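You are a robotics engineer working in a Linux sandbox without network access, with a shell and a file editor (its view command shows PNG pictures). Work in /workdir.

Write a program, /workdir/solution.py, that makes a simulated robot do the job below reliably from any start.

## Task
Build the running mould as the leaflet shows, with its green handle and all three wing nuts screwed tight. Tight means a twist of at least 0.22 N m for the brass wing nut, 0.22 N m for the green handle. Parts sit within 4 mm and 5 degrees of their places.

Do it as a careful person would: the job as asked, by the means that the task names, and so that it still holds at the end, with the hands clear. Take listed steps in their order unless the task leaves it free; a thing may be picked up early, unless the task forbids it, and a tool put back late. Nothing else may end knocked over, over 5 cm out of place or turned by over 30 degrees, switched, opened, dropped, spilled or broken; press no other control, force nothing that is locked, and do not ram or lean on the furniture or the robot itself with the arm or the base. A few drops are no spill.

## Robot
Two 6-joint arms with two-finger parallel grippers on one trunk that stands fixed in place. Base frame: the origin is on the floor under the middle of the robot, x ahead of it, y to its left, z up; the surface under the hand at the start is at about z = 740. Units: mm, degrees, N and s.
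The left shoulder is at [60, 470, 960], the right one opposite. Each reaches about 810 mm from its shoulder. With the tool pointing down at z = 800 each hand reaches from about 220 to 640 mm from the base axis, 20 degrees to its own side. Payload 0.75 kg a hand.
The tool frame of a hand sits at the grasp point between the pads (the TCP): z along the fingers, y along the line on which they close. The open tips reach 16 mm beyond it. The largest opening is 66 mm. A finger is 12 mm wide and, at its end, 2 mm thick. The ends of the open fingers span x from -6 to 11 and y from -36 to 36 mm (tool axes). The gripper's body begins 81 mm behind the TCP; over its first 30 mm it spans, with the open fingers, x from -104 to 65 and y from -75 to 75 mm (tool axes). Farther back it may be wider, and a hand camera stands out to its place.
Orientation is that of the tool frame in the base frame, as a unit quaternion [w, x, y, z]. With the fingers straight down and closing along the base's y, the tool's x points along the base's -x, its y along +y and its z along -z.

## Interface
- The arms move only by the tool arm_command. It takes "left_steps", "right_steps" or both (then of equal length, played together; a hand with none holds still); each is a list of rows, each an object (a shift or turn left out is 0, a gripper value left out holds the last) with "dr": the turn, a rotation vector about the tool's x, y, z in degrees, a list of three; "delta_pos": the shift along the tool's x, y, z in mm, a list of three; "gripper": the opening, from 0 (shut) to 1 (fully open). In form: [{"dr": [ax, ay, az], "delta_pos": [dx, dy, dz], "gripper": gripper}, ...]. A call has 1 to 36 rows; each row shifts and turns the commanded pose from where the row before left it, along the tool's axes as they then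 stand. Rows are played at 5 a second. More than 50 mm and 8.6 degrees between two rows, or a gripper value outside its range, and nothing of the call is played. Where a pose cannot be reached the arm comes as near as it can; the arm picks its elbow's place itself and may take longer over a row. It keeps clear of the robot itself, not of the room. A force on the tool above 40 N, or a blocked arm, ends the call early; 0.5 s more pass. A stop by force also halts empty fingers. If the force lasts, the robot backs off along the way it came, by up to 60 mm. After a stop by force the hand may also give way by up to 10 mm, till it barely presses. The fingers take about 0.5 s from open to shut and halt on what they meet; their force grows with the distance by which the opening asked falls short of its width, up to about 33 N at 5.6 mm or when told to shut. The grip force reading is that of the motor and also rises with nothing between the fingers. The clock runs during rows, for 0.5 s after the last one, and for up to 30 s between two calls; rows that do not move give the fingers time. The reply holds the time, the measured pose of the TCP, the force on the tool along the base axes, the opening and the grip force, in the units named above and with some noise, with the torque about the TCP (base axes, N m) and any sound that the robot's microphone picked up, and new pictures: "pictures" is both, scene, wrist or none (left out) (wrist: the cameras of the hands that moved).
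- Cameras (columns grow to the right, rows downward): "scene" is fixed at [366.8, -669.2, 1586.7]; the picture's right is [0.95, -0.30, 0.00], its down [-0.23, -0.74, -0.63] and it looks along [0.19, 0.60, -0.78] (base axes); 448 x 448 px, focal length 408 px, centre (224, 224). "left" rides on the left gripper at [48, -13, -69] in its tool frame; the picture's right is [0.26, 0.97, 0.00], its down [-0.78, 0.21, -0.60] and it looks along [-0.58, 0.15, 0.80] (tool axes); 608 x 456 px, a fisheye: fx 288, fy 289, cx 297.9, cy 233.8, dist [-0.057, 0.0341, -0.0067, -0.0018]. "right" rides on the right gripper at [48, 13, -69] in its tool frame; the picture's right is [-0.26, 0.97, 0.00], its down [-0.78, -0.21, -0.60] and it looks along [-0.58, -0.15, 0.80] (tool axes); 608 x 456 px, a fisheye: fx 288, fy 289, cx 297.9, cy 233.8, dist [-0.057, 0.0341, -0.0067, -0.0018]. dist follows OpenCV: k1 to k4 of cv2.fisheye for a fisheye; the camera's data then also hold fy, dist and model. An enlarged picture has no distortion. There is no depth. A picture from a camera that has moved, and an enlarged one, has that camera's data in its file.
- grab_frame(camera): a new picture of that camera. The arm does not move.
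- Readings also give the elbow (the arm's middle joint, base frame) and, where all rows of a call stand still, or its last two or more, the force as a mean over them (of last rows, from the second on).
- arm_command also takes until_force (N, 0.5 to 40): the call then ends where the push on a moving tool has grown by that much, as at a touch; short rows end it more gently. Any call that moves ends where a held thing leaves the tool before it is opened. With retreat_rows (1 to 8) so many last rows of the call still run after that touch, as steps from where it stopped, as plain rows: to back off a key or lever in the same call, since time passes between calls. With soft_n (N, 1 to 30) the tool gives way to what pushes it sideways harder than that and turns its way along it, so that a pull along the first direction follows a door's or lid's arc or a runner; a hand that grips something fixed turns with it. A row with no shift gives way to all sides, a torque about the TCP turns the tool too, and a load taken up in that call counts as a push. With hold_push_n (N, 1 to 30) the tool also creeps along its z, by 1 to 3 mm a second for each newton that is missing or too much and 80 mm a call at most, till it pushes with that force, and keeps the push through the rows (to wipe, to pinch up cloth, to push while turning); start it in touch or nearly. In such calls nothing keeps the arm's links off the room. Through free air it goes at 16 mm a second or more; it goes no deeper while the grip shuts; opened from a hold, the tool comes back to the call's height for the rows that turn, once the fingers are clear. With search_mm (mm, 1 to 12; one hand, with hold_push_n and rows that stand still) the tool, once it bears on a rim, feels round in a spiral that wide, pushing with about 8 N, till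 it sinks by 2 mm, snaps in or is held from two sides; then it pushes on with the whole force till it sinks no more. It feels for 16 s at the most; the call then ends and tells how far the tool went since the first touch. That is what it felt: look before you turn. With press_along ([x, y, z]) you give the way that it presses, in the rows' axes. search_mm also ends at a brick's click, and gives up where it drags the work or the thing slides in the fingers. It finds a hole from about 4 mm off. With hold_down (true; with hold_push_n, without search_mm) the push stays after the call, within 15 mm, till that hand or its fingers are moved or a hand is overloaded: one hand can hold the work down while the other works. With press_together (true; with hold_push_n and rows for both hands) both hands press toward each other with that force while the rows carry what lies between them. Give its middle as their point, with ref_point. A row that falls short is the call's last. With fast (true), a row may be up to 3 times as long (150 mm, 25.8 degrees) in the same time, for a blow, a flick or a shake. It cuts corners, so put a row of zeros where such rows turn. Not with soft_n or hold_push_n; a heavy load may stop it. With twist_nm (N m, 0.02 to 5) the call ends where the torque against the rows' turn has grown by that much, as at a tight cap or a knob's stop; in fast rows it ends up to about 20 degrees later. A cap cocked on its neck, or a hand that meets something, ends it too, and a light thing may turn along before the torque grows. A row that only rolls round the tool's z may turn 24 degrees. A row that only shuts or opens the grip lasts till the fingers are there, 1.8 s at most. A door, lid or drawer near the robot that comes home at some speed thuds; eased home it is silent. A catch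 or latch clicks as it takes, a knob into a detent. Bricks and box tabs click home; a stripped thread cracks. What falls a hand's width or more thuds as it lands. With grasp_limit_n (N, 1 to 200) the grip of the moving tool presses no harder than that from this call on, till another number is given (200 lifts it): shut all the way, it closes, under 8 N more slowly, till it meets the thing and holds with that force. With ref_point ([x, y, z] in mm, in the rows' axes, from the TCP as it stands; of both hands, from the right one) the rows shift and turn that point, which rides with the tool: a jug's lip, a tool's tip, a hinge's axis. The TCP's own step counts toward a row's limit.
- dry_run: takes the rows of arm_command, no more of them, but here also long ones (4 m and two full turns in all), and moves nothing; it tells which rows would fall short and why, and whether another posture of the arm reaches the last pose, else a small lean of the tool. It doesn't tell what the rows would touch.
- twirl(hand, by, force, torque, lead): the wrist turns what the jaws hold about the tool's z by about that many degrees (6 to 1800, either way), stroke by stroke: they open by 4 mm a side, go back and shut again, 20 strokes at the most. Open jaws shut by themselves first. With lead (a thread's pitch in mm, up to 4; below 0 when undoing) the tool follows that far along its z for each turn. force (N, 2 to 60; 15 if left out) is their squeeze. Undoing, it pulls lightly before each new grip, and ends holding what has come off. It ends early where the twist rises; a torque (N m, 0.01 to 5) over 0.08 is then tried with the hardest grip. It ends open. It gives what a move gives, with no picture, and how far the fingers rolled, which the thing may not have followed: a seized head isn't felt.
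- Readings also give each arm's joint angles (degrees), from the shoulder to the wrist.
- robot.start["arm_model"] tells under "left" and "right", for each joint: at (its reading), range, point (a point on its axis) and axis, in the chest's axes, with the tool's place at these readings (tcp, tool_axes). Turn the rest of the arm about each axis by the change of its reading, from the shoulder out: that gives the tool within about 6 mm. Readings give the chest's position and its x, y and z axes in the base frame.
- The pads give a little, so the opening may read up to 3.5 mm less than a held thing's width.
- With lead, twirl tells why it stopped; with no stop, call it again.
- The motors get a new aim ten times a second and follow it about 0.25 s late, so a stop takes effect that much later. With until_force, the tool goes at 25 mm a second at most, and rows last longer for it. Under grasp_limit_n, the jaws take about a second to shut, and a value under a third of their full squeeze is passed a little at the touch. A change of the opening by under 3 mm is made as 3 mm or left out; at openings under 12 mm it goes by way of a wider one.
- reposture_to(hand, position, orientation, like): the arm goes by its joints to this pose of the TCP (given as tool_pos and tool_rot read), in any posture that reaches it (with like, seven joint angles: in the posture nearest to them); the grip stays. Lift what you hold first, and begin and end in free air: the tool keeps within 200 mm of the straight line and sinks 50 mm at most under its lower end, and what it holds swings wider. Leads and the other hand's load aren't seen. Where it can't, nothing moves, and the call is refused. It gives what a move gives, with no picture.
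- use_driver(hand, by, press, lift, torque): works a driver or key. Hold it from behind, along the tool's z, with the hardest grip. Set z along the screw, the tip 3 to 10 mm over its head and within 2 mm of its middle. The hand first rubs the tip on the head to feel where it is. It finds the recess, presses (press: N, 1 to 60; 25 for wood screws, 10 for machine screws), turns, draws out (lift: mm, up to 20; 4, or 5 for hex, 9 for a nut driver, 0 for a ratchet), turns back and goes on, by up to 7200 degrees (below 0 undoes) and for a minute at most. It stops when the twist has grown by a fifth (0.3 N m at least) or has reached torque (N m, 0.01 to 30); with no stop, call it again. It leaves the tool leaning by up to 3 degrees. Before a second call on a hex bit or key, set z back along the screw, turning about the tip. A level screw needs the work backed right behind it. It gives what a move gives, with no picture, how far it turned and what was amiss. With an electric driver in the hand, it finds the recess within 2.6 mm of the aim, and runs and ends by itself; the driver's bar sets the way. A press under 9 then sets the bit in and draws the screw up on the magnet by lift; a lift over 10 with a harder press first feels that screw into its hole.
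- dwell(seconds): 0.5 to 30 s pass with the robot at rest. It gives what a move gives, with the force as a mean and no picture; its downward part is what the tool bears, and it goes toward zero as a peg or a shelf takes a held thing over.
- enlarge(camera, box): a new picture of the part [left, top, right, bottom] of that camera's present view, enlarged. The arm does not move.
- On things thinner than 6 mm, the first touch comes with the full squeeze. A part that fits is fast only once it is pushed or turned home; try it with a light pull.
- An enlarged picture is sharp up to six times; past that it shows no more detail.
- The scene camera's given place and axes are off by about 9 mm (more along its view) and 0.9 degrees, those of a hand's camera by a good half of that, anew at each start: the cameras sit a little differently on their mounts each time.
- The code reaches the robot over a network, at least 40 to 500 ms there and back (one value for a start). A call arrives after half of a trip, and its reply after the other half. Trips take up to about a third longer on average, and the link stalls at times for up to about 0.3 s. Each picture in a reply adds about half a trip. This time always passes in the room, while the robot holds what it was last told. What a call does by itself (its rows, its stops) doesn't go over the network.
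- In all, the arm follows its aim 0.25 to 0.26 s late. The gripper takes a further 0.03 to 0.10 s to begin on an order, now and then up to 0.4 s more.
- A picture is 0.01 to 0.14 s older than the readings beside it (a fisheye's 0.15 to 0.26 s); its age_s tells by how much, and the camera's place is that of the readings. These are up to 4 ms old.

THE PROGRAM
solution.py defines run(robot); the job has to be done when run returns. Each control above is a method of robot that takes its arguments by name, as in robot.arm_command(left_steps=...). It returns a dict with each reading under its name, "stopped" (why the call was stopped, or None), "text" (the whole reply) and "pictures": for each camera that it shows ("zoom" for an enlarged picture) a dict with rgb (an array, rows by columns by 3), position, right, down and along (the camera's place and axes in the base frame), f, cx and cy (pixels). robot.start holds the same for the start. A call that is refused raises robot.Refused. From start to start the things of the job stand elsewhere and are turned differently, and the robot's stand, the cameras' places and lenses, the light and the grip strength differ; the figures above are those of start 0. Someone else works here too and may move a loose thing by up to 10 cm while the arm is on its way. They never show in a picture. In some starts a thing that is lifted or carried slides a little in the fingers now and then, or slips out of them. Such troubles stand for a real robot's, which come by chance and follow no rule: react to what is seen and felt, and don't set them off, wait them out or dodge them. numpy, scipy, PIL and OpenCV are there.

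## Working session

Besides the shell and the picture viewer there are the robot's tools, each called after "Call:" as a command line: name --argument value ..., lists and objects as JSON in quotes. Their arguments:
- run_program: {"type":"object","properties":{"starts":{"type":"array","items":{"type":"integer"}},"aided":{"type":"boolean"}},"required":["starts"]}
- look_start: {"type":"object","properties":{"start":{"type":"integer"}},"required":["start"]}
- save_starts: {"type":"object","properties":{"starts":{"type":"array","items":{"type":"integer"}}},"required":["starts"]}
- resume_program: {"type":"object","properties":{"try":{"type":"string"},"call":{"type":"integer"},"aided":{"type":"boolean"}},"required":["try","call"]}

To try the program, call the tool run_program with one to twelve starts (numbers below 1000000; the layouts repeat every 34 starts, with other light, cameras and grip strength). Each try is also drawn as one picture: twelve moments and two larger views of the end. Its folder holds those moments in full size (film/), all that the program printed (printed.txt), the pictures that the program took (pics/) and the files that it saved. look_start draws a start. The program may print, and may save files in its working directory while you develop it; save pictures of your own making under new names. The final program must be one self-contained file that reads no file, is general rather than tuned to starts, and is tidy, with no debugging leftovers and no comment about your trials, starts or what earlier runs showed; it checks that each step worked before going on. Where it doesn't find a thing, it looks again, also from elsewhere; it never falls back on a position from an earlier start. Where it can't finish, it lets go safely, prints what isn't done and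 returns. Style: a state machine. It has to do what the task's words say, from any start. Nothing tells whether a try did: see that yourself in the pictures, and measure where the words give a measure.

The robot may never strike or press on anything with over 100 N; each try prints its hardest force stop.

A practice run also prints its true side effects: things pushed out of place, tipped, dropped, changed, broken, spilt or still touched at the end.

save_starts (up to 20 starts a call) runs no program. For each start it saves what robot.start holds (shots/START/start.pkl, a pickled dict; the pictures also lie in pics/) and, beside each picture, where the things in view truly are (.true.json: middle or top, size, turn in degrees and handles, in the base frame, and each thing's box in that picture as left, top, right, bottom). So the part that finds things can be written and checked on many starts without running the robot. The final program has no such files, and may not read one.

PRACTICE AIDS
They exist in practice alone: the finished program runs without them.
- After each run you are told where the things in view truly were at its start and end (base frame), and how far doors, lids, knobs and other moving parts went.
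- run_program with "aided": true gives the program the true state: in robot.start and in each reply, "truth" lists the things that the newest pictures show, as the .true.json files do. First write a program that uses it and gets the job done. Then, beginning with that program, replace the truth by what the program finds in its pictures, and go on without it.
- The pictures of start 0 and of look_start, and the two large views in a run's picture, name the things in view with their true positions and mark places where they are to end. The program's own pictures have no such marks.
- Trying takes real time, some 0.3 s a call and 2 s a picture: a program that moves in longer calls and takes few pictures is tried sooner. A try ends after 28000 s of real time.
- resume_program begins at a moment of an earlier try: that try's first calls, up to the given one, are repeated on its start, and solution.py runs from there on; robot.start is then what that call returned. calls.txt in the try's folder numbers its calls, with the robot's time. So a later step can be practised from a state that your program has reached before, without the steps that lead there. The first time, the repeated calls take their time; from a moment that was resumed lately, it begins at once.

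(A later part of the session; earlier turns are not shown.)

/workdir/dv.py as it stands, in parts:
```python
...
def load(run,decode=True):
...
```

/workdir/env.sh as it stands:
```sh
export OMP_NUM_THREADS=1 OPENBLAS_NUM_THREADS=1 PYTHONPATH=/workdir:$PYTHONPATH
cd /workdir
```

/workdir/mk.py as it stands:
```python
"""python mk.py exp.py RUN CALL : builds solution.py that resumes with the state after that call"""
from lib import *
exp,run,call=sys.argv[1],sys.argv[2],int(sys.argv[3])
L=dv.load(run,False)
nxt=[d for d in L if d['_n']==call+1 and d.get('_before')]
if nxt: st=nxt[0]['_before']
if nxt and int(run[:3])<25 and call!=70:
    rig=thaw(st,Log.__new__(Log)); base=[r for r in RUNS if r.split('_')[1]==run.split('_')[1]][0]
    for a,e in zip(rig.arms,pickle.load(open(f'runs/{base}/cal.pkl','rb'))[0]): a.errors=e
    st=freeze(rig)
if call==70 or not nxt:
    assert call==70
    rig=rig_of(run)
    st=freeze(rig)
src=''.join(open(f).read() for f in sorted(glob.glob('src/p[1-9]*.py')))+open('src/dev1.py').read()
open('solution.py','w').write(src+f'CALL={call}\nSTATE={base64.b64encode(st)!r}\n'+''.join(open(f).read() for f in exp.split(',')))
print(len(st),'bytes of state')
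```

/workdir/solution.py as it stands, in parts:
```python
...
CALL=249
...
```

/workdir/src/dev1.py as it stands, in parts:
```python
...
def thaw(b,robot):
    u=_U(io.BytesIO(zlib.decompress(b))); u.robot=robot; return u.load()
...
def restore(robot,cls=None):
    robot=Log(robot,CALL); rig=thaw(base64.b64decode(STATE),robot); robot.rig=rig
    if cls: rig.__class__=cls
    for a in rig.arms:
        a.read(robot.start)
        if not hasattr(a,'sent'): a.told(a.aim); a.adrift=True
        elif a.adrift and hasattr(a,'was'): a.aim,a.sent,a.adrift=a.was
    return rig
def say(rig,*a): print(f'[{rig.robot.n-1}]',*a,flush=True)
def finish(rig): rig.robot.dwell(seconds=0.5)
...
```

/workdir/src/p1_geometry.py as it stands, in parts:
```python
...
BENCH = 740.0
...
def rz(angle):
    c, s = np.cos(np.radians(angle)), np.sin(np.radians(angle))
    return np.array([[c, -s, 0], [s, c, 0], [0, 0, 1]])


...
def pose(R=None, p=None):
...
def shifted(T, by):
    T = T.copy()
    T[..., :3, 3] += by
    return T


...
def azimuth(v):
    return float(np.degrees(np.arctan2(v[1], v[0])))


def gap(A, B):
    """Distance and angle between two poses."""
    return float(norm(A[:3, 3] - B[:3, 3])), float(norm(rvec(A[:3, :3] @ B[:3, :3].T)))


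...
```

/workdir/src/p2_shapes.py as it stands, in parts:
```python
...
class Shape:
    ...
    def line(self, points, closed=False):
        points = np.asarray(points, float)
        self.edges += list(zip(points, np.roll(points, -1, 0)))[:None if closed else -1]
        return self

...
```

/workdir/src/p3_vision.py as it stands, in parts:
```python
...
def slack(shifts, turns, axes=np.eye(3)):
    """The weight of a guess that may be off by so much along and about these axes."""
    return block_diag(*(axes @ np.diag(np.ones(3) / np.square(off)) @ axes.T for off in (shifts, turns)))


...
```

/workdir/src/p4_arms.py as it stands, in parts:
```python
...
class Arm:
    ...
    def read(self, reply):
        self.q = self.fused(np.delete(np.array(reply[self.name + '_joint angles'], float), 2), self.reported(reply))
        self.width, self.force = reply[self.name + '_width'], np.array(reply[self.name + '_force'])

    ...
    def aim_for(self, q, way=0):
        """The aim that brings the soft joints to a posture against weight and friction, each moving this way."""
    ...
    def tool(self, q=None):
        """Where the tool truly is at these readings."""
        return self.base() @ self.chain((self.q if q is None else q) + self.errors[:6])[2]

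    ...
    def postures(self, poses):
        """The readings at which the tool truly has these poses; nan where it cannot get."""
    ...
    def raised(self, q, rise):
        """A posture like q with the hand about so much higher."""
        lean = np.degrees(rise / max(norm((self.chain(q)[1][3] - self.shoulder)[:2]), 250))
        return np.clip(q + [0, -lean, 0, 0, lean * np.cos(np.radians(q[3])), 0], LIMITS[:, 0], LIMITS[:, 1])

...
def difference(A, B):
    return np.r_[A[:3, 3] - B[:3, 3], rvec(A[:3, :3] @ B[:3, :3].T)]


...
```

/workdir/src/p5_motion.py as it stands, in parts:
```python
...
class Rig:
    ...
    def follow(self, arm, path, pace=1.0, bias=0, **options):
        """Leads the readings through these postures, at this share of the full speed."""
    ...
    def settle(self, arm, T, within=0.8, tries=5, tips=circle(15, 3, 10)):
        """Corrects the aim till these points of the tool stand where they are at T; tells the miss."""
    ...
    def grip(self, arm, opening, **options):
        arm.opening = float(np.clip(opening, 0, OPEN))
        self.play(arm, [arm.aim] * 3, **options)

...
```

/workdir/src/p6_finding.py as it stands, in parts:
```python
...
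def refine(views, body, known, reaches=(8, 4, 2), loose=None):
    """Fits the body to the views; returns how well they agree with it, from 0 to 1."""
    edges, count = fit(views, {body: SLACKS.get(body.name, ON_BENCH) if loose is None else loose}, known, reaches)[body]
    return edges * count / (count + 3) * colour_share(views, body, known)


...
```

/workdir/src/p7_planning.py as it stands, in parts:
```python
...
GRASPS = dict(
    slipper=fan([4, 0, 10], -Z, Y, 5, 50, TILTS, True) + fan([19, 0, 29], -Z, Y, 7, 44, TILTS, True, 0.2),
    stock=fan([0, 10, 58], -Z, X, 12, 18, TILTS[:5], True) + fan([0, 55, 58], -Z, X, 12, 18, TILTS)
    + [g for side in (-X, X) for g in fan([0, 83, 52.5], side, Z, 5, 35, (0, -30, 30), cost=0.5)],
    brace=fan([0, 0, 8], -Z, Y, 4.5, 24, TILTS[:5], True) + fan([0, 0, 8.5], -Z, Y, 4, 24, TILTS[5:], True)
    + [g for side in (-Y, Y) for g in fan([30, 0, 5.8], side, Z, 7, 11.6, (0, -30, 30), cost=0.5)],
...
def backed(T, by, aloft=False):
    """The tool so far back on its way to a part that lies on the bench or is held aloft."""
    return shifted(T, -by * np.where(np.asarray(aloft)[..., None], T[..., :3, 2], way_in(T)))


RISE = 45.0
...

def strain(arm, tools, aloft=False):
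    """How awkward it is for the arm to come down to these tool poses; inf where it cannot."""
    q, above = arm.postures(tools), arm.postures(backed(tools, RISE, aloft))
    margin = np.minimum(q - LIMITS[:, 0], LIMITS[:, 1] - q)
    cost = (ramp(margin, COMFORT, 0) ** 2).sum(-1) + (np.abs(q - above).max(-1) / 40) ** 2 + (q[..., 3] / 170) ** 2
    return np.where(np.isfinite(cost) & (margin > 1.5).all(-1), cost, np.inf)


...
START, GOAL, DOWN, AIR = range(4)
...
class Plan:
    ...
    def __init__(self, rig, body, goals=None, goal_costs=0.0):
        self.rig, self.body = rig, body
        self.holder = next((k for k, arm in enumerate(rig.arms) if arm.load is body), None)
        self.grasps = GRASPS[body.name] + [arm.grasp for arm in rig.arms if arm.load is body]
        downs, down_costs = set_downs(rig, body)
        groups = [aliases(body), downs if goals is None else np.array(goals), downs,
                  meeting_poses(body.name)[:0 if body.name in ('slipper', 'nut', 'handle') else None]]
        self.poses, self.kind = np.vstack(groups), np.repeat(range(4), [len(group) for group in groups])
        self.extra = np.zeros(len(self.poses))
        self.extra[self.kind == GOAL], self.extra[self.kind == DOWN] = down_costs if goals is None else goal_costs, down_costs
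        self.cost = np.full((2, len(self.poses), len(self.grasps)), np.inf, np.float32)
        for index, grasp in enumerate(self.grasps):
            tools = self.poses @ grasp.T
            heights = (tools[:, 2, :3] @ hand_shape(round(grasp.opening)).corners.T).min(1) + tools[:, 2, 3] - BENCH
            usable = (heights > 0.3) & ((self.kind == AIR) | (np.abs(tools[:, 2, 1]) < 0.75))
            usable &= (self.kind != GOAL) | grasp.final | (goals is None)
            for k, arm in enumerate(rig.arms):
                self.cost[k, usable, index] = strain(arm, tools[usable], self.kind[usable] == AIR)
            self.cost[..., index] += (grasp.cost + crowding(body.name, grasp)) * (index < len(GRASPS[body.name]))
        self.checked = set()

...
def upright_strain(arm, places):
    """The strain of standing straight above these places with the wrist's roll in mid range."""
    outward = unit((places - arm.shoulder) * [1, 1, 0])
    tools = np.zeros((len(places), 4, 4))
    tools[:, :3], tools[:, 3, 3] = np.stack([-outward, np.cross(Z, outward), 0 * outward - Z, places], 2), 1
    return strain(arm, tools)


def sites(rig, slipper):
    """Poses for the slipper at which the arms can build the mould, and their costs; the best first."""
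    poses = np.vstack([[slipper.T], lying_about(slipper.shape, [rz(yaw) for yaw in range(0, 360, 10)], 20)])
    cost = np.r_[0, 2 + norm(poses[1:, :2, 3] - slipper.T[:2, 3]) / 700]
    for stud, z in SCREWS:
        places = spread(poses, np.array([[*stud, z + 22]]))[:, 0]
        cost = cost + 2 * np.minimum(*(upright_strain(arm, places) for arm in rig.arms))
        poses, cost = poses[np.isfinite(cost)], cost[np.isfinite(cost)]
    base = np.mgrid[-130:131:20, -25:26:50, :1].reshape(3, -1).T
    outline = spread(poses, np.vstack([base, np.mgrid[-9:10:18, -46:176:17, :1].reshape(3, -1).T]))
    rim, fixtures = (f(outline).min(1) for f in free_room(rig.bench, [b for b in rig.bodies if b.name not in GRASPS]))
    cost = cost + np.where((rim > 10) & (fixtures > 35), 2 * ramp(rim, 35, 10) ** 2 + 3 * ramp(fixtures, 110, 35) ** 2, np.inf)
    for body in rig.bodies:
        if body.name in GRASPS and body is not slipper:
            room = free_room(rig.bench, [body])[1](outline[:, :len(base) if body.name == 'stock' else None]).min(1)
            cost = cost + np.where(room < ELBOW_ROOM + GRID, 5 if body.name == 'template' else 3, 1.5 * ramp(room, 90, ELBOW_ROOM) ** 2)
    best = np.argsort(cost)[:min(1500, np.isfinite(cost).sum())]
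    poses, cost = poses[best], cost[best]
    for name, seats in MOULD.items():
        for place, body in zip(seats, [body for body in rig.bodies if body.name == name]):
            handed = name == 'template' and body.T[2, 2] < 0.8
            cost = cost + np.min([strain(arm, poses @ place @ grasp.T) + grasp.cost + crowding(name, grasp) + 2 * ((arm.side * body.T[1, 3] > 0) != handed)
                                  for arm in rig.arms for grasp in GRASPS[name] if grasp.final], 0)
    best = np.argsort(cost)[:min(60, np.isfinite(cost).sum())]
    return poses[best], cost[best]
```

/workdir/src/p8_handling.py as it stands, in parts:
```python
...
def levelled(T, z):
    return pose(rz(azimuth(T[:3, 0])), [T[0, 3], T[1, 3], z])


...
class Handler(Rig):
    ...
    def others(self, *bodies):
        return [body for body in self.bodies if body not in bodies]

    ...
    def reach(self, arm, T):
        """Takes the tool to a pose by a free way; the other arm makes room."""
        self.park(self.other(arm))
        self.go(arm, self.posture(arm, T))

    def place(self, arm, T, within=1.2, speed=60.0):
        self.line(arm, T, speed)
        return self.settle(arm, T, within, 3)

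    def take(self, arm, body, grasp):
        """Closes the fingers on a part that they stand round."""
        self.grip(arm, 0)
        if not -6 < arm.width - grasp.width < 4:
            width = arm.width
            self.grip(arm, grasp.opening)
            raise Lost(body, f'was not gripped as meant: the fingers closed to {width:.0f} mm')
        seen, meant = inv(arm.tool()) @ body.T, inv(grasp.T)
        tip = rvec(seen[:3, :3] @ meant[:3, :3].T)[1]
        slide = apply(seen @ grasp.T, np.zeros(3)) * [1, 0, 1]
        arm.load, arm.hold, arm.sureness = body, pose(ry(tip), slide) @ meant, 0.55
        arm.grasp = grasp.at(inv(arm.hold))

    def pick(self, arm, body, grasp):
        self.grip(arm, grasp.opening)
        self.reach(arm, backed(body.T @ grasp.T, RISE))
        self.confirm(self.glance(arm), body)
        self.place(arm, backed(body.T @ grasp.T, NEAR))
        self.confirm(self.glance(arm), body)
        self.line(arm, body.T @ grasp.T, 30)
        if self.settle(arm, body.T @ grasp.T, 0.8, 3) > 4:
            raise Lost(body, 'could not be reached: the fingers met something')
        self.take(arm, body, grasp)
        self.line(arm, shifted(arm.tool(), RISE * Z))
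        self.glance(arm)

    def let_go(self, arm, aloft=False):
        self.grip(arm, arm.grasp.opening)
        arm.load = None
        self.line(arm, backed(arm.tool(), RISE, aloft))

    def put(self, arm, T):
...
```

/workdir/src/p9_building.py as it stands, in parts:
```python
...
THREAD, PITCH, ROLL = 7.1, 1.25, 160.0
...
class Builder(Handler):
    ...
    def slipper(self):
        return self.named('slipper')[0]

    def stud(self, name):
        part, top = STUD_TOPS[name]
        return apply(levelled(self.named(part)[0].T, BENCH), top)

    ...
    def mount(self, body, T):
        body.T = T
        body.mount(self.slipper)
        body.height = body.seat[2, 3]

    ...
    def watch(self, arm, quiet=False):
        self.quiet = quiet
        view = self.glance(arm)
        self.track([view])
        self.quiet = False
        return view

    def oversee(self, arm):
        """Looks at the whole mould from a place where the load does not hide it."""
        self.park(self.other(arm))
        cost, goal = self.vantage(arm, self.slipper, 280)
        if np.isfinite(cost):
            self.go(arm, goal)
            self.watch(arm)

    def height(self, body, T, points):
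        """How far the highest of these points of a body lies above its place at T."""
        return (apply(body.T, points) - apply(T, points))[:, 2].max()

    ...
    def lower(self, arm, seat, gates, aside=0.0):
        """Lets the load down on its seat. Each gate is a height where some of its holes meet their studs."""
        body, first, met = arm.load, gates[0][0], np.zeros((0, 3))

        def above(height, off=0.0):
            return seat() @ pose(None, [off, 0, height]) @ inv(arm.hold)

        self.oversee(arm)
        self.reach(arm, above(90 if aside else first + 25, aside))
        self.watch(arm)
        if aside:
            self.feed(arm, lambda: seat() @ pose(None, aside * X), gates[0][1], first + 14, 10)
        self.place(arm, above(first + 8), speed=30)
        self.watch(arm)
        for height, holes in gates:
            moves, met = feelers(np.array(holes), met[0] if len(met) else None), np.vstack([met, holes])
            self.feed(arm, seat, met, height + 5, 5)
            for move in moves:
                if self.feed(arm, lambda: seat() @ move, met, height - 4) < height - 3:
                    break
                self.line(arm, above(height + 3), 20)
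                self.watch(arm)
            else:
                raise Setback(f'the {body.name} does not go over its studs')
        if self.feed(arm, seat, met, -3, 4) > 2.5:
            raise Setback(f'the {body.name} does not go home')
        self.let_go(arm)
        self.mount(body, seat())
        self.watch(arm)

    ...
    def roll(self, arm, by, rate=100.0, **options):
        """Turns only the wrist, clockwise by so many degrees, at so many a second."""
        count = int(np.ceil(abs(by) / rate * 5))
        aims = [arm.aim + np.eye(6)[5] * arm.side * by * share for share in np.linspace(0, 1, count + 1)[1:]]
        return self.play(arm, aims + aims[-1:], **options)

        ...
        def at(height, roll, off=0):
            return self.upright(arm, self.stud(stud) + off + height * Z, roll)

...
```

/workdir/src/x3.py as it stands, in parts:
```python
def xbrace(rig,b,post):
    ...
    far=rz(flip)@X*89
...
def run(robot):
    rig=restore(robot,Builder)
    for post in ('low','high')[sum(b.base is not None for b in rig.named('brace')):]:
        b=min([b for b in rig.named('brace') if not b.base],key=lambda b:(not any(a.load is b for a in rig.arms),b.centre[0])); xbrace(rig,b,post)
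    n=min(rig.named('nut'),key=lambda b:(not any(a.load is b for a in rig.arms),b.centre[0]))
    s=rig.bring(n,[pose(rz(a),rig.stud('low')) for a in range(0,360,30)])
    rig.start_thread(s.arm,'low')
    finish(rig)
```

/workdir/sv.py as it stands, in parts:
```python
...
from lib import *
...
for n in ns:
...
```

```bash
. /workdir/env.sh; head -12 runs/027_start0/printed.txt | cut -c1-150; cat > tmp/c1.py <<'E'
from lib import *
L=dv.load('027_start0',False)
for d,e in zip(L,L[1:]):
    if d['_name']=='arm_command' and 270<d['_n'] and len(d['_kw']['right_steps'])>1:
        r=thaw(e['_before'],None); a=r.arms[1]
        print(d['_n'],len(d['_kw']['right_steps']),'z',d['right_tool_pos'][2],'aim z',a.sent[2,3].round(1),'q',a.q.round(1),'aim-q',a.aim-a.q,d['right_force'])
print('sag',a.aim_for(a.q)-a.q)
E
python tmp/c1.py; timeout 100 python sv.py 027_start0 265 273 294 315 -f
```

```text
[249] rS(479,-278|t15) rG(486,-30|t15)
[254] confirm brace 0.90 [-0.17  0.52 -0.19 -0.09  0.06 -0.02]
[257] confirm brace 0.92 [ 0.12  0.58 -0.23  0.04  0.08  0.03]
[262] inspect brace 0.83 [-0.9   0.17  1.25 -0.2  -0.72 -0.29] 22.80
[262] rG(486,-30|t16)
[265] inspect brace 0.81 [ 1.49  0.56 -0.91 -1.24  0.25 -0.1 ] 22.80
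[265] track 0.82 281 [-1.2  -0.4   0.02 -0.02] stock yaw 0.57
[269] inspect brace 0.84 [ 0.62 -0.01  1.69 -0.3   0.32  0.32] 22.80
[269] track 0.80 316 [ 1.07  0.39 -0.07  0.08] stock yaw 0.26
[273] inspect brace 0.85 [ 0.1   0.01  0.03  0.03 -0.04  0.  ] 22.80
[273] track 0.78 317 [ 0.31  0.01 -0.14  0.07] stock yaw 0.29
[276] feed [-0.2 -1.8 39.1] tip 0.3
271 2 z 869.6 aim z 895.2 q [ 40.3  64.5  20.3  14.5  93.5 109.3] aim-q [ 0.27 -2.08 -0.7   0.09  0.2   0.05] [8.5, 6.9, -1.0]
274 2 z 870.0 aim z 879.7 q [ 40.2  64.5  20.1  14.4  93.1 109.1] aim-q [ 0.08 -0.28 -1.22  0.27  0.47 -0.15] [1.1, 0.8, 0.4]
277 2 z 859.8 aim z 873.9 q [ 40.3  64.7  21.7  14.5  92.6 109.1] aim-q [ 0.21 -0.54 -1.56  0.21  0.71  0.38] [4.9, 2.9, 1.0]
280 5 z 858.9 aim z 884.9 q [ 40.1  62.5  26.4  15.1  89.3 108.1] aim-q [-0.3  -1.2  -2.49  0.2   1.17 -0.09] [8.3, 6.4, -0.5]
283 5 z 857.4 aim z 869.4 q [ 39.8  63.4  25.   16.1  89.6 107.8] aim-q [-0.24 -1.01 -0.24  0.09 -0.26 -0.43] [2.0, 1.8, 0.0]
286 2 z 852.4 aim z 878.8 q [ 39.8  62.7  27.4  16.   88.1 107.1] aim-q [-0.1  -2.22 -0.53  0.2   0.13 -0.03] [10.6, 9.9, -1.5]
289 2 z 849.7 aim z 860.5 q [ 39.8  63.1  27.1  16.   88.1 107.2] aim-q [-0.02 -0.84 -0.33  0.17 -0.26  0.42] [-5.7, -4.3, 0.4]
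292 2 z 847.7 aim z 872.4 q [ 39.8  63.1  27.4  16.   87.7 107.1] aim-q [ 0.29 -2.38  0.1   0.16 -0.38 -0.21] [5.5, 4.5, -1.5]
295 2 z 846.8 aim z 871.1 q [ 39.8  63.   27.8  16.   87.4 106.9] aim-q [ 0.01 -2.5   0.44  0.23 -0.56 -0.23] [9.4, 8.4, -1.7]
298 2 z 846.7 aim z 867.8 q [ 39.8  62.9  28.   16.   87.2 106.8] aim-q [ 0.26 -2.12  0.24  0.02 -0.39  0.43] [8.2, 6.0, -0.1]
301 2 z 837.6 aim z 851.4 q [ 39.8  62.7  30.2  15.9  85.6 106.8] aim-q [ 0.3  -0.32 -1.99 -0.    1.11  0.48] [5.7, 3.5, 1.4]
304 2 z 833.4 aim z 846.1 q [ 40.   63.3  29.7  15.8  85.3 106.5] aim-q [ 0.22 -0.68 -1.    0.11 -0.02 -0.3 ] [-9.4, -8.2, -0.5]
307 2 z 830.5 aim z 837.7 q [ 39.8  63.5  30.   16.1  84.7 106.1] aim-q [-0.2  -0.55 -0.28 -0.03  0.12 -0.01] [0.5, 0.4, 3.4]
310 2 z 830.3 aim z 836.3 q [ 39.8  63.   31.   16.2  84.  106.1] aim-q [ 0.32 -0.06 -1.05 -0.26  0.75  0.45] [8.3, 5.3, 7.6]
313 2 z 830.6 aim z 839.8 q [ 39.8  64.3  28.3  16.1  85.8 106.6] aim-q [ 0.07 -1.52  1.3  -0.08 -1.38 -0.01] [-9.1, -8.0, 2.7]
sag [ 0.   -1.55 -0.6   0.04  0.01  0.  ]
```

View /workdir/tmp/a.png

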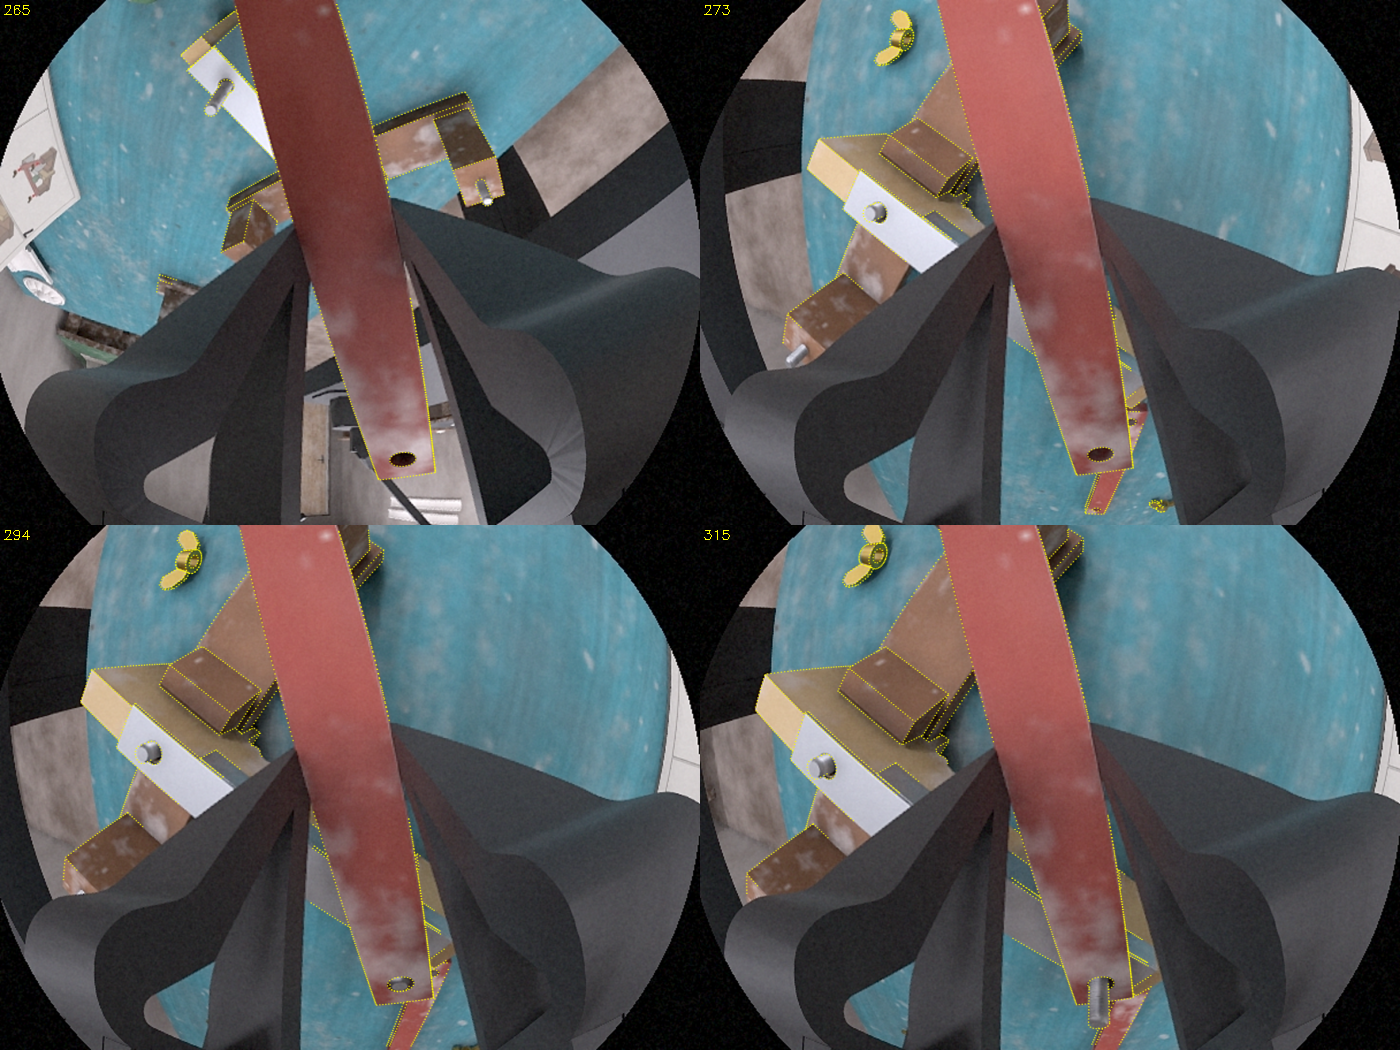

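```bash
. /workdir/env.sh; python - <<'E'
def sub(f,*pairs):
    s=open(f).read()
    for a,b in zip(pairs[::2],pairs[1::2]):
        assert s.count(a)==1,(f,a,s.count(a)); s=s.replace(a,b)
    open(f,'w').write(s)
import inspect
open('/workdir/ed.py','w').write('''def sub(f,*pairs):
    f='/workdir/src/'+f if '/' not in f else f
    import glob; f=glob.glob(f+'*')[0] if not f.endswith('.py') else f
    s=open(f).read()
    for a,b in zip(pairs[::2],pairs[1::2]):
        assert s.count(a)==1,(f,a,s.count(a)); s=s.replace(a,b)
    open(f,'w').write(s)
def between(f,a,b,new):
    import glob; f=glob.glob('/workdir/src/'+f+'*')[0]
    s=open(f).read(); i=s.index(a); j=s.index(b,i) if b else len(s); open(f,'w').write(s[:i]+new+s[j:])
''')
E
python - <<'E'
from ed import *
sub('p7','''def strain(arm, tools, aloft=False):
    """How awkward it is for the arm to come down to these tool poses; inf where it cannot."""''','''def strain(arm, tools, aloft=False, fine=False):
    """How awkward it is for the arm to come down to these tool poses; inf where it cannot. Fine work needs a bent elbow."""''',
"+ (q[..., 3] / 170) ** 2\n","+ (q[..., 3] / 170) ** 2\n    cost = cost + fine * (np.maximum(65 - q[..., 2], 0) / 18) ** 2\n",
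"strain(arm, tools[usable], self.kind[usable] == AIR)","strain(arm, tools[usable], self.kind[usable] == AIR, fine[usable])",
"        for index, grasp in enumerate(self.grasps):\n","        fine = (self.kind == GOAL) & (goals is not None) & (body.name != 'slipper')\n        for index, grasp in enumerate(self.grasps):\n",
"    return strain(arm, tools)\n","    return strain(arm, tools, fine=True)\n",
"strain(arm, poses @ place @ grasp.T) +","strain(arm, poses @ place @ grasp.T, fine=True) +")
sub('p8',"        self.line(arm, backed(arm.tool(), RISE, aloft))\n","        self.withdraw(arm, backed(arm.tool(), RISE, aloft))\n",
"        self.line(arm, shifted(arm.tool(), RISE * Z))\n","        self.withdraw(arm, shifted(arm.tool(), RISE * Z))\n",
"    def take(self",'''    def withdraw(self, arm, T):
        """Takes the tool straight away to a pose, or upwards as best it can."""
        if np.isfinite(arm.postures(T)).all():
            self.line(arm, T)
        else:
            self.follow(arm, [arm.raised(arm.q, RISE)], 0.2)

    def take(self''')
between('p9',"    def oversee(","    def height(","")
sub('p9','''        self.oversee(arm)
        self.reach(arm, above(90 if aside else first + 25, aside))
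        self.watch(arm)
        if aside:
''','''        self.reach(arm, above(90 if aside else first + 25, 10 * aside))
        self.watch(arm)
        if aside:
            self.line(arm, above(90, aside))
''',"        self.oversee(arm)\n","")
sub('x3',"    for post in ('low'","    if CALL==314:\n        arm=rig.arms[1]; b=arm.load; rig.let_go(arm); rig.mount(b,levelled(b.T,BENCH+71.8)); rig.watch(arm)\n    for post in ('low'")
E
python mk.py src/x3.py 027_start0 314
```

```text
5046 bytes of state
```

Call:
resume_program --try "027_start0" --call 314 --aided true

```text
start 0: the program ran to its end; ended at 644 s after 125 calls; force stops 0; side effects: horse nut0 is still touched; picture: runs/028_start0/film.png
truly, at the start (base frame, mm): mould slipper middle [542.0, 8.0, 791.0], turned -57.0 degrees; mould stock middle [481.0, 213.0, 791.0], turned -78.0 degrees; zinc template middle [455.0, 308.0, 789.0], turned -93.0 degrees; red brace middle [476.0, -281.0, 746.0], turned 84.0 degrees; red brace middle [578.0, -306.0, 746.0], turned 95.0 degrees; green handle middle [621.0, -153.0, 757.0], turned 7.0 degrees; brass wing nut middle [362.0, 53.0, 748.0], turned -103.0 degrees; brass wing nut middle [365.0, -423.0, 748.0], turned -66.0 degrees; brass wing nut middle [673.0, -384.0, 748.0], turned -175.0 degrees; template rest middle [456.0, 308.0, 781.0], turned -93.0 degrees
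truly, at the end (base frame, mm): mould slipper middle [393.0, -44.0, 791.0], turned -120.0 degrees; mould stock middle [447.0, -77.0, 791.0], turned -121.0 degrees; zinc template middle [458.0, -83.0, 777.0], turned -120.0 degrees; red brace middle [481.0, -33.0, 818.0], turned -68.0 degrees; red brace middle [425.0, -128.0, 830.0], turned 8.0 degrees; green handle middle [621.0, -153.0, 757.0], turned 7.0 degrees; brass wing nut middle [448.0, 51.0, 838.0], turned -117.0 degrees; brass wing nut middle [365.0, -423.0, 748.0], turned -66.0 degrees; brass wing nut middle [673.0, -384.0, 748.0], turned -175.0 degrees; template rest middle [456.0, 307.0, 781.0], turned -94.0 degrees; leaflet middle [816.0, -55.0, 873.0], turned -79.0 degrees
19] stock yaw -0.18
[318] rS(582,-302|t1) rG(430,-125|t0)
[322] confirm brace 0.86 [-0.04  1.22 -0.3  -0.16  0.13 -0.06]
[327] confirm brace 0.86 [-0.26  1.15 -0.47 -0.15  0.14  0.04]
[333] inspect brace 0.86 [ 0.65  0.46 -0.51 -0.05 -0.2   0.06] 22.80
[333] rG(430,-125|t0)
[336] inspect brace 0.84 [ 0.03  0.05 -0.14 -0.26  0.11  0.1 ] 22.80
[336] track 0.75 451 [-0.64  0.7  -0.06 -0.13] stock yaw -0.08
[339] inspect brace 0.83 [-0.09  0.04  0.02 -0.13  0.03 -0.02] 22.80
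[339] track 0.74 424 [ 0.23 -0.42 -0.03  0.05] stock yaw -0.08
[342] feed [-0.4 -0.3 25.9] [-0.4  0.7 25.6] tip 0.2
[345] feed [-0.6 -0.1 23.7] [-0.6 -0.  23. ] tip 0.3
[348] feed [ 0.2  0.7 20.5] [ 0.2  0.5 21.3] tip 0.3
[351] feed [-0.7 -0.1 19.5] [-0.7  0.1 19.2] tip 0.3
[354] feed [-0.7 -0.2 16.6] [-0.7 -0.1 16.1] tip 0.3
[357] feed [-0.7  0.6 14.8] [-0.7  0.5 14.1] tip 0.4
[360] feed [-0.6  0.5 10.7] [-0.6  0.5 10.6] tip 0.4
[363] feed [-0.   0.3  8. ] [-0.   0.1  7.3] tip 0.4
[366] feed [-1.1 -0.2  4.2] [-1.1  0.5  4.3] tip 0.4
[369] feed [-0.8 -0.4  0.8] [-0.8 -0.1  0.5] tip -0.5
[372] feed [-1.3 -0.4  0. ] [-1.3 -0.1  0.3] tip -0.5
[375] feed [-1.6 -0.4 -0.2] [-1.6 -0.3  0.5] tip -0.6
[379] track 0.78 665 [-0.27 -0.14 -0.2  -0.02] stock yaw -0.04
[379] lS(374,54|t45) lD(340,160|t45) lD(340,160|t0) lG(453,53|t0)
[384] confirm nut 0.77 [ 0.64  0.47 -0.79  0.13  0.35 -0.29]
[388] confirm nut 0.66 [-0.02 -0.16  0.19 -0.11 -0.33 -0.19]
[393] inspect nut 0.75 [-0.38  0.31 -0.23  0.03 -0.42  0.08] 39.50
[393] lD(340,160|t46) lD(340,160|t0) lG(453,53|t0)
[396] inspect nut 0.69 [ 0.27 -0.01 -0.05 -0.08  0.93  0.08] 39.50
[402] confirm nut 0.74 [ 0.2  -0.23 -0.22  1.31 -1.26  0.04]
[402] lS(340,160|t2) lG(453,53|t0)
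[406] confirm nut 0.67 [-0.72  0.05 -0.15 -0.6   0.32 -0.14]
[409] confirm nut 0.63 [ 0.07  0.11 -0.1  -0.04  0.26  0.05]
[415] inspect nut 0.66 [ 0.58  0.39 -0.01 -0.03 -0.   -0.  ] 39.50
[415] lG(453,53|t0)
[418] inspect nut 0.81 [ 0.02  1.07  0.4  -3.61  0.07  0.55] 39.30
[418] track 0.78 421 [-0.5  -0.52 -0.16  0.02] stock yaw -0.03
[422] inspect nut 0.81 [-0.06  0.12  0.07 -0.67 -0.12 -0.21] 39.30
[422] track 0.76 410 [ 0.27 -0.08 -0.13  0.06] stock yaw -0.04
[425] feed [-0.6 -0.7  2.6] tip 125.1
[428] feed [ 2.8  1.2 -0.3] tip 125.8
[431] feed [-0.5  0.4 -0.9] tip 124.9
[434] feed [-0.3  0.1 -0.9] tip 124.2
[438] inspect nut 0.80 [-0.34  0.03 -0.56  0.15 -0.86 -0.08] 39.00
[438] track 0.69 530 [-0.37 -0.44 -0.15  0.16] stock yaw -0.53
[438] thread -0.88 -2.46 -161.07 39.00
```

```bash
. /workdir/env.sh; cat > src/x4.py <<'E'
def run(robot):
    rig=restore(robot,Builder); arm=rig.arms[0]; n=arm.load; stud='low'
    rig.grip(arm,56); arm.load=None; T=levelled(n.T,n.T[2,3]); T[:2,3]=rig.stud(stud)[:2]; rig.mount(n,T)
    def grasp():
        T=pose(levelled(n.T,0)[:3,:3],[*rig.stud(stud)[:2],n.T[2,3]]); return min([T@g.T for g in GRASPS['nut'][:2]],key=lambda G:gap(G,arm.tool())[1])
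    def rep(tag):
        r=rig.robot.last; say(rig,tag,'q6',round(arm.q[5],1),'lag',round(arm.aim[5]-arm.q[5],2),'z',round(arm.tool()[2,3],1),'F',arm.force,'Mz',r['left_wrist_torque'][2],'w',arm.width,r['stopped'] or '')
    for i in range(14):
        rig.roll(arm,-180); rig.place(arm,grasp(),1.5,30); v=rig.watch(arm,True)
        b=n.at(n.T); sc=refine([v],b,rig.others(n),loose=slack([0.5,0.5,2],[0.5,0.5,15])); say(rig,'nut',round(sc,2),'h',round(b.T[2,3]-rig.stud(stud)[2],2),'model',round(n.T[2,3]-rig.stud(stud)[2],2),difference(b.T,n.T)[[0,1,5]],'yaw',round(azimuth(rig.slipper.T[:3,0]),1))
        rig.grip(arm,0); q0=arm.q[5]; stop=False
        try: rig.roll(arm,180,45,twist_nm=0.15)
        except Setback: stop=True
        rep('turned'); by=(arm.q[5]-q0)*arm.side
        rig.mount(n,shifted(n.T@pose(rz(-by)),-by/360*PITCH*Z))
        if stop: break
        rig.grip(arm,56)
    print(rig.robot.last['text'][-500:])
    for k in range(2): rig.robot.dwell(seconds=1); arm.read(rig.robot.last); rep('dwell')
    finish(rig)
E
python mk.py src/x4.py 028_start0 438
```

```text
5052 bytes of state
```

Call:
resume_program --try "028_start0" --call 438 --aided true

```text
start 0: the program crashed; ended at 719 s after 33 calls; force stops 0; side effects: none; picture: runs/029_start0/film.png
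truly, at the start (base frame, mm): mould slipper middle [542.0, 8.0, 791.0], turned -57.0 degrees; mould stock middle [481.0, 213.0, 791.0], turned -78.0 degrees; zinc template middle [455.0, 308.0, 789.0], turned -93.0 degrees; red brace middle [476.0, -281.0, 746.0], turned 84.0 degrees; red brace middle [578.0, -306.0, 746.0], turned 95.0 degrees; green handle middle [621.0, -153.0, 757.0], turned 7.0 degrees; brass wing nut middle [362.0, 53.0, 748.0], turned -103.0 degrees; brass wing nut middle [365.0, -423.0, 748.0], turned -66.0 degrees; brass wing nut middle [673.0, -384.0, 748.0], turned -175.0 degrees; template rest middle [456.0, 308.0, 781.0], turned -93.0 degrees
truly, at the end (base frame, mm): mould slipper middle [399.0, -45.0, 791.0], turned -124.0 degrees; mould stock middle [452.0, -79.0, 791.0], turned -123.0 degrees; zinc template middle [462.0, -86.0, 777.0], turned -122.0 degrees; red brace middle [488.0, -37.0, 818.0], turned -72.0 degrees; red brace middle [427.0, -129.0, 830.0], turned 5.0 degrees; green handle middle [621.0, -153.0, 757.0], turned 7.0 degrees; brass wing nut middle [461.0, 46.0, 836.0], turned -113.0 degrees; brass wing nut middle [365.0, -423.0, 748.0], turned -66.0 degrees; brass wing nut middle [673.0, -384.0, 748.0], turned -175.0 degrees; template rest middle [456.0, 307.0, 781.0], turned -94.0 degrees; leaflet middle [816.0, -55.0, 873.0], turned -79.0 degrees
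[443] nut 0.79 h -2.81 model -2.96 [-0.08  0.    0.19] yaw -120.4
[445] turned q6 -163.6 lag -0.42 z 850.7 F [ 6.6 -6.9 -1.9] Mz 0.07 w 39.5 
[450] nut 0.77 h -3.34 model -3.64 [-0.14  0.04  0.06] yaw -120.5
[452] turned q6 -161.8 lag -0.61 z 849.3 F [-3.5  4.   0.7] Mz 0.11 w 39.5 
[457] nut 0.76 h -4.33 model -4.36 [-0.02 -0.02  0.04] yaw -121.6
[459] turned q6 -160.6 lag -0.4 z 848.1 F [ 8.8 -8.2 -0.7] Mz 0.11 w 39.3 
[464] nut 0.75 h -4.47 model -4.7 [-0.13  0.03 -0.29] yaw -119.7
[466] turned q6 -160.5 lag -0.36 z 847.7 F [ 3.6 -2.9  4.3] Mz 0.13 w 39.5 
Traceback (most recent call last):
  File "solution.py", line 1892, in run
    rig.roll(arm,-180); rig.place(arm,grasp(),1.5,30); v=rig.watch(arm,True)
                                                         ~~~~~~~~~^^^^^^^^^^
  File "solution.py", line 1748, in watch
    self.track([view])
    ~~~~~~~~~~^^^^^^^^
  File "solution.py", line 1743, in track
    raise Lost(slipper, 'is not where it was')
<run_path>.Lost: the slipper is not where it was
```

```bash
. /workdir/env.sh; cat > tmp/c1.py <<'E'
from lib import *
L=dv.load('029_start0',False)
for d,e in zip(L[1:],L[2:]):
    if d['_name']=='arm_command':
        r=thaw(e['_before'],None); a=r.arms[0]; st=d['_kw']['left_steps']
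        tr=[t for t in d.get('truth') or [] if 'nut' in t['name'] and t['centre'][2]>800]
        print(d['_n'],len(st),st[0]['dr'],st[0]['delta_pos'],'tool',a.tool()[:3,3].round(1),'stud',r.stud('low')[:2].round(1),'q6',a.q[5].round(1),'w',a.width,'aim-q',(a.aim-a.aim_for(a.q)))
E
python tmp/c1.py
```

```text
439 3 [0.0, 0.0, 0.0] [-0.0, 0.0, 0.0] tool [451.4  52.9 848.9] stud [450.9  53.6] q6 -160.9 w 55.9 aim-q [  0.2   -0.4   -0.37  -0.06   0.45 179.51]
440 10 [0.0, 0.0, -20.0] [-0.0, 0.0, 0.0] tool [451.3  53.  853.1] stud [450.9  53.6] q6 18.2 w 55.9 aim-q [-2.66 -6.08 11.    7.01 -9.54 -2.24]
441 13 [0.96, -0.47, 0.19] [-1.3, 4.3, -4.7] tool [450.6  53.8 849.8] stud [450.9  53.6] q6 16.1 w 55.9 aim-q [-0.28 -0.63  0.09  0.13  0.1  -0.13]
442 1 [-0.0, 0.0, -0.0] [-0.0, -0.0, 0.0] tool [450.7  53.8 850. ] stud [450.9  53.6] q6 16.1 w 55.9 aim-q [-0.27 -0.62  0.1   0.13  0.1  -0.13]
444 3 [-0.0, 0.0, -0.0] [-0.0, -0.0, 0.0] tool [450.9  53.9 850.3] stud [452.2  54.1] q6 16.0 w 39.5 aim-q [  -0.18   -0.47   -0.12   -0.08    0.31 -180.06]
445 21 [-0.0, 0.0, 9.0] [-0.0, -0.0, 0.0] tool [452.8  56.  850.7] stud [452.2  54.1] q6 -163.6 w 39.5 aim-q [-0.03 -0.47 -0.19  0.27  0.1  -0.42]
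446 3 [0.0, -0.0, -0.0] [0.0, 0.0, 0.0] tool [452.2  55.4 850.9] stud [452.2  54.1] q6 -164.0 w 55.5 aim-q [ -0.02  -0.46  -0.18  -0.03   0.1  179.95]
447 10 [0.0, -0.0, -20.0] [0.0, 0.0, 0.0] tool [452.5  54.9 852.5] stud [452.2  54.1] q6 15.5 w 55.5 aim-q [ 0.35  1.56 -1.17 -0.09  0.52  2.08]
448 5 [-0.35, 0.8, -0.42] [0.7, -2.1, 11.1] tool [453.1  54.4 849.8] stud [452.2  54.1] q6 17.0 w 55.5 aim-q [ 0.34  0.81 -0.25 -0.05  0.03  0.55]
449 1 [0.0, -0.0, -0.0] [0.0, 0.0, 0.0] tool [453.1  54.3 849.6] stud [452.2  54.1] q6 17.0 w 55.5 aim-q [ 0.33  0.68 -0.03 -0.05 -0.15  0.55]
451 3 [0.0, -0.0, -0.0] [0.0, 0.0, 0.0] tool [453.9  53.8 849.8] stud [452.5  57. ] q6 17.0 w 39.5 aim-q [   0.3     0.66    0.04    0.12    0.02 -179.43]
452 21 [0.0, -0.0, 9.0] [0.0, 0.0, 0.0] tool [452.8  53.8 849.3] stud [452.5  57. ] q6 -161.8 w 39.5 aim-q [ 0.2   0.58 -0.04  0.11 -0.25 -0.61]
453 3 [-0.0, 0.0, -0.0] [-0.0, -0.0, 0.0] tool [452.9  53.1 849. ] stud [452.5  57. ] q6 -162.4 w 55.5 aim-q [  0.19   0.56  -0.06   0.02  -0.06 180.04]
454 10 [-0.0, 0.0, -20.0] [-0.0, -0.0, 0.0] tool [452.4  53.2 849.4] stud [452.5  57. ] q6 17.1 w 55.5 aim-q [-0.58 -1.64  2.14  0.24 -1.    1.93]
455 6 [0.35, -1.03, -0.8] [-1.5, 4.0, -12.6] tool [452.6  55.9 848.2] stud [452.5  57. ] q6 18.6 w 55.5 aim-q [-0.25 -0.88  0.45 -0.14  0.14  0.42]
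456 1 [0.0, -0.0, -0.0] [0.0, -0.0, 0.0] tool [452.6  56.1 848.4] stud [452.5  57. ] q6 18.6 w 55.5 aim-q [-0.23 -0.82  0.35 -0.16  0.17  0.43]
458 3 [0.0, -0.0, -0.0] [0.0, -0.0, 0.0] tool [452.1  56.3 848.8] stud [455.2  53. ] q6 18.7 w 39.3 aim-q [  -0.26   -0.73    0.26   -0.15    0.11 -179.69]
459 21 [0.0, -0.0, 9.0] [0.0, -0.0, 0.0] tool [454.   58.8 848.1] stud [455.2  53. ] q6 -160.6 w 39.3 aim-q [-0.09 -0.65 -0.17  0.2   0.22 -0.4 ]
460 3 [-0.0, 0.0, -0.0] [-0.0, 0.0, 0.0] tool [453.   58.5 848.6] stud [455.2  53. ] q6 -160.9 w 56.2 aim-q [ -0.07  -0.6   -0.18  -0.13   0.06 179.91]
461 10 [-0.0, 0.0, -20.0] [-0.0, 0.0, 0.0] tool [453.4  57.8 850.2] stud [455.2  53. ] q6 18.6 w 56.2 aim-q [ 0.53  2.74 -3.66 -0.3   1.66  0.59]
462 2 [-0.48, 0.96, 0.51] [-2.3, -5.6, 13.4] tool [455.3  53.3 848.4] stud [455.2  53. ] q6 19.0 w 56.2 aim-q [ 0.25  1.16 -0.93  0.01  0.48  0.18]
463 1 [0.0, 0.0, -0.0] [0.0, 0.0, 0.0] tool [455.3  53.1 848.5] stud [455.2  53. ] q6 19.0 w 56.2 aim-q [ 0.24  1.16 -0.92  0.03  0.51  0.17]
465 3 [0.0, 0.0, -0.0] [0.0, 0.0, 0.0] tool [456.3  53.2 848.4] stud [452.   60.1] q6 19.0 w 39.5 aim-q [   0.28    0.82   -0.25    0.12    0.08 -179.82]
466 21 [0.0, 0.0, 9.0] [0.0, 0.0, 0.0] tool [457.   52.3 847.7] stud [452.   60.1] q6 -160.5 w 39.5 aim-q [ 0.29  0.46  0.16  0.   -0.09 -0.36]
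467 3 [-0.0, -0.0, -0.0] [-0.0, -0.0, 0.0] tool [456.8  52.3 847.7] stud [452.   60.1] q6 -160.5 w 55.5 aim-q [  0.27   0.46   0.17  -0.    -0.16 179.64]
468 10 [-0.0, -0.0, -20.0] [-0.0, -0.0, 0.0] tool [455.6  53.1 845.7] stud [452.   60.1] q6 18.9 w 55.5 aim-q [-0.56 -3.53  5.32  0.32 -2.48  1.42]
469 5 [0.35, -0.91, -1.19] [1.1, 6.0, -11.5] tool [452.5  59.1 848.1] stud [452.   60.1] q6 20.0 w 55.5 aim-q [-0.32 -0.92  0.71  0.16 -0.11  0.25]
470 1 [0.0, -0.0, 0.0] [0.0, 0.0, -0.0] tool [452.4  59.3 848.3] stud [452.   60.1] q6 20.0 w 55.5 aim-q [-0.32 -0.85  0.62  0.16 -0.08  0.26]
```

```bash
. /workdir/env.sh; python - <<'E'
from ed import *
sub('x4',"rig.roll(arm,-180); rig.place(arm,grasp(),1.5,30); v=rig.watch(arm,True)","rig.roll(arm,-180); v=rig.watch(arm,True); rig.settle(arm,grasp(),0.9,4)")
E
python mk.py src/x4.py 028_start0 438
```

```text
5052 bytes of state
```

Call:
resume_program --try "028_start0" --call 438 --aided true

```text
start 0: the program ran to its end; ended at 776 s after 65 calls; force stops 0; side effects: horse nut0 is still touched; picture: runs/030_start0/film.png
truly, at the start (base frame, mm): mould slipper middle [542.0, 8.0, 791.0], turned -57.0 degrees; mould stock middle [481.0, 213.0, 791.0], turned -78.0 degrees; zinc template middle [455.0, 308.0, 789.0], turned -93.0 degrees; red brace middle [476.0, -281.0, 746.0], turned 84.0 degrees; red brace middle [578.0, -306.0, 746.0], turned 95.0 degrees; green handle middle [621.0, -153.0, 757.0], turned 7.0 degrees; brass wing nut middle [362.0, 53.0, 748.0], turned -103.0 degrees; brass wing nut middle [365.0, -423.0, 748.0], turned -66.0 degrees; brass wing nut middle [673.0, -384.0, 748.0], turned -175.0 degrees; template rest middle [456.0, 308.0, 781.0], turned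 -93.0 degrees
truly, at the end (base frame, mm): mould slipper middle [395.0, -41.0, 791.0], turned -121.0 degrees; mould stock middle [450.0, -76.0, 791.0], turned -122.0 degrees; zinc template middle [460.0, -82.0, 777.0], turned -122.0 degrees; red brace middle [484.0, -31.0, 818.0], turned -70.0 degrees; red brace middle [426.0, -125.0, 830.0], turned 7.0 degrees; green handle middle [621.0, -153.0, 757.0], turned 7.0 degrees; brass wing nut middle [452.0, 53.0, 834.0], turned -4.0 degrees; brass wing nut middle [365.0, -423.0, 748.0], turned -66.0 degrees; brass wing nut middle [673.0, -384.0, 748.0], turned -175.0 degrees; template rest middle [456.0, 307.0, 781.0], turned -94.0 degrees; leaflet middle [816.0, -55.0, 873.0], turned -79.0 degrees
[444] nut 0.81 h -2.58 model -2.79 [-0.12 -0.04  0.16] yaw -120.4
[446] turned q6 -162.7 lag -0.53 z 850.4 F [ 4.1 -5.2  0.2] Mz 0.13 w 39.5 
[453] nut 0.79 h -3.12 model -3.34 [-0.12  0.02 -0.09] yaw -120.2
[455] turned q6 -161.5 lag -0.55 z 853.3 F [-0.4  0.2 -4.9] Mz 0.09 w 39.5 
[461] nut 0.78 h -3.84 model -4.04 [-0.1   0.01  0.02] yaw -120.6
[463] turned q6 -161.3 lag -0.37 z 843.7 F [-3.9  3.4 -0.7] Mz 0.12 w 37.6 
[471] nut 0.79 h -4.52 model -4.62 [-0.05 -0.01  0.04] yaw -120.6
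[473] turned q6 -160.0 lag -0.62 z 848.1 F [-0.4  0.5  3.1] Mz 0.1 w 39.5 
[479] nut 0.78 h -5.14 model -5.26 [-0.07 -0.    0.09] yaw -121.4
[481] turned q6 -159.4 lag -0.46 z 846.1 F [ 3.  -3.5  2.5] Mz 0.08 w 39.1 
[485] nut 0.76 h -5.07 model -6.11 [1.12 0.11 1.24] yaw -121.9
[487] turned q6 -159.3 lag -0.62 z 844.7 F [ 5.4 -6.2  1.6] Mz 0.1 w 39.0 
[491] nut 0.77 h -6.31 model -6.45 [-0.05 -0.02  0.2 ] yaw -121.9
[493] turned q6 -159.5 lag -0.45 z 843.5 F [-3.1  3.1 -0.2] Mz 0.12 w 38.6 
[498] nut 0.79 h -6.97 model -7.13 [-0.06 -0.01 -0.04] yaw -121.9
[500] turned q6 -51.6 lag 0.0 z 845.9 F [-3.5  3.1  0.5] Mz -0.23 w 39.5 stopped in row 9 (left hand): the torque grew by the amount asked; the commanded pose is now the measured one
 0.965, -0.009]
right_force: [-0.2, 0.2, -0.8]
right_wrist_torque: [0.02, 0.01, -0.01]
right_width: 40.9
right_grip_force: 0.0
right_joint angles: [-30.3, -35.3, 0.0, 120.4, 0.2, 90.2, -0.5]
right_elbow: [-48.0, -407.1, 1238.8]
left joints allow a turn about the tool's z of: [120.0, -220.0]
chest position: [-0.0, 0.1, 960.1]
chest axes: [[1.0, 0.0, 0.0], [0.0, 1.0, 0.0], [0.0, 0.0, 1.0]]
stopped in row 9 (left hand): the torque grew by the amount asked; the commanded pose is now the measured one
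[501] dwell q6 -51.3 lag -0.32 z 845.9 F [-3.9  4.5  0.4] Mz -0.11 w 39.5 
[502] dwell q6 -51.3 lag -0.35 z 845.8 F [-4.3  3.9  0.4] Mz -0.12 w 39.5
```

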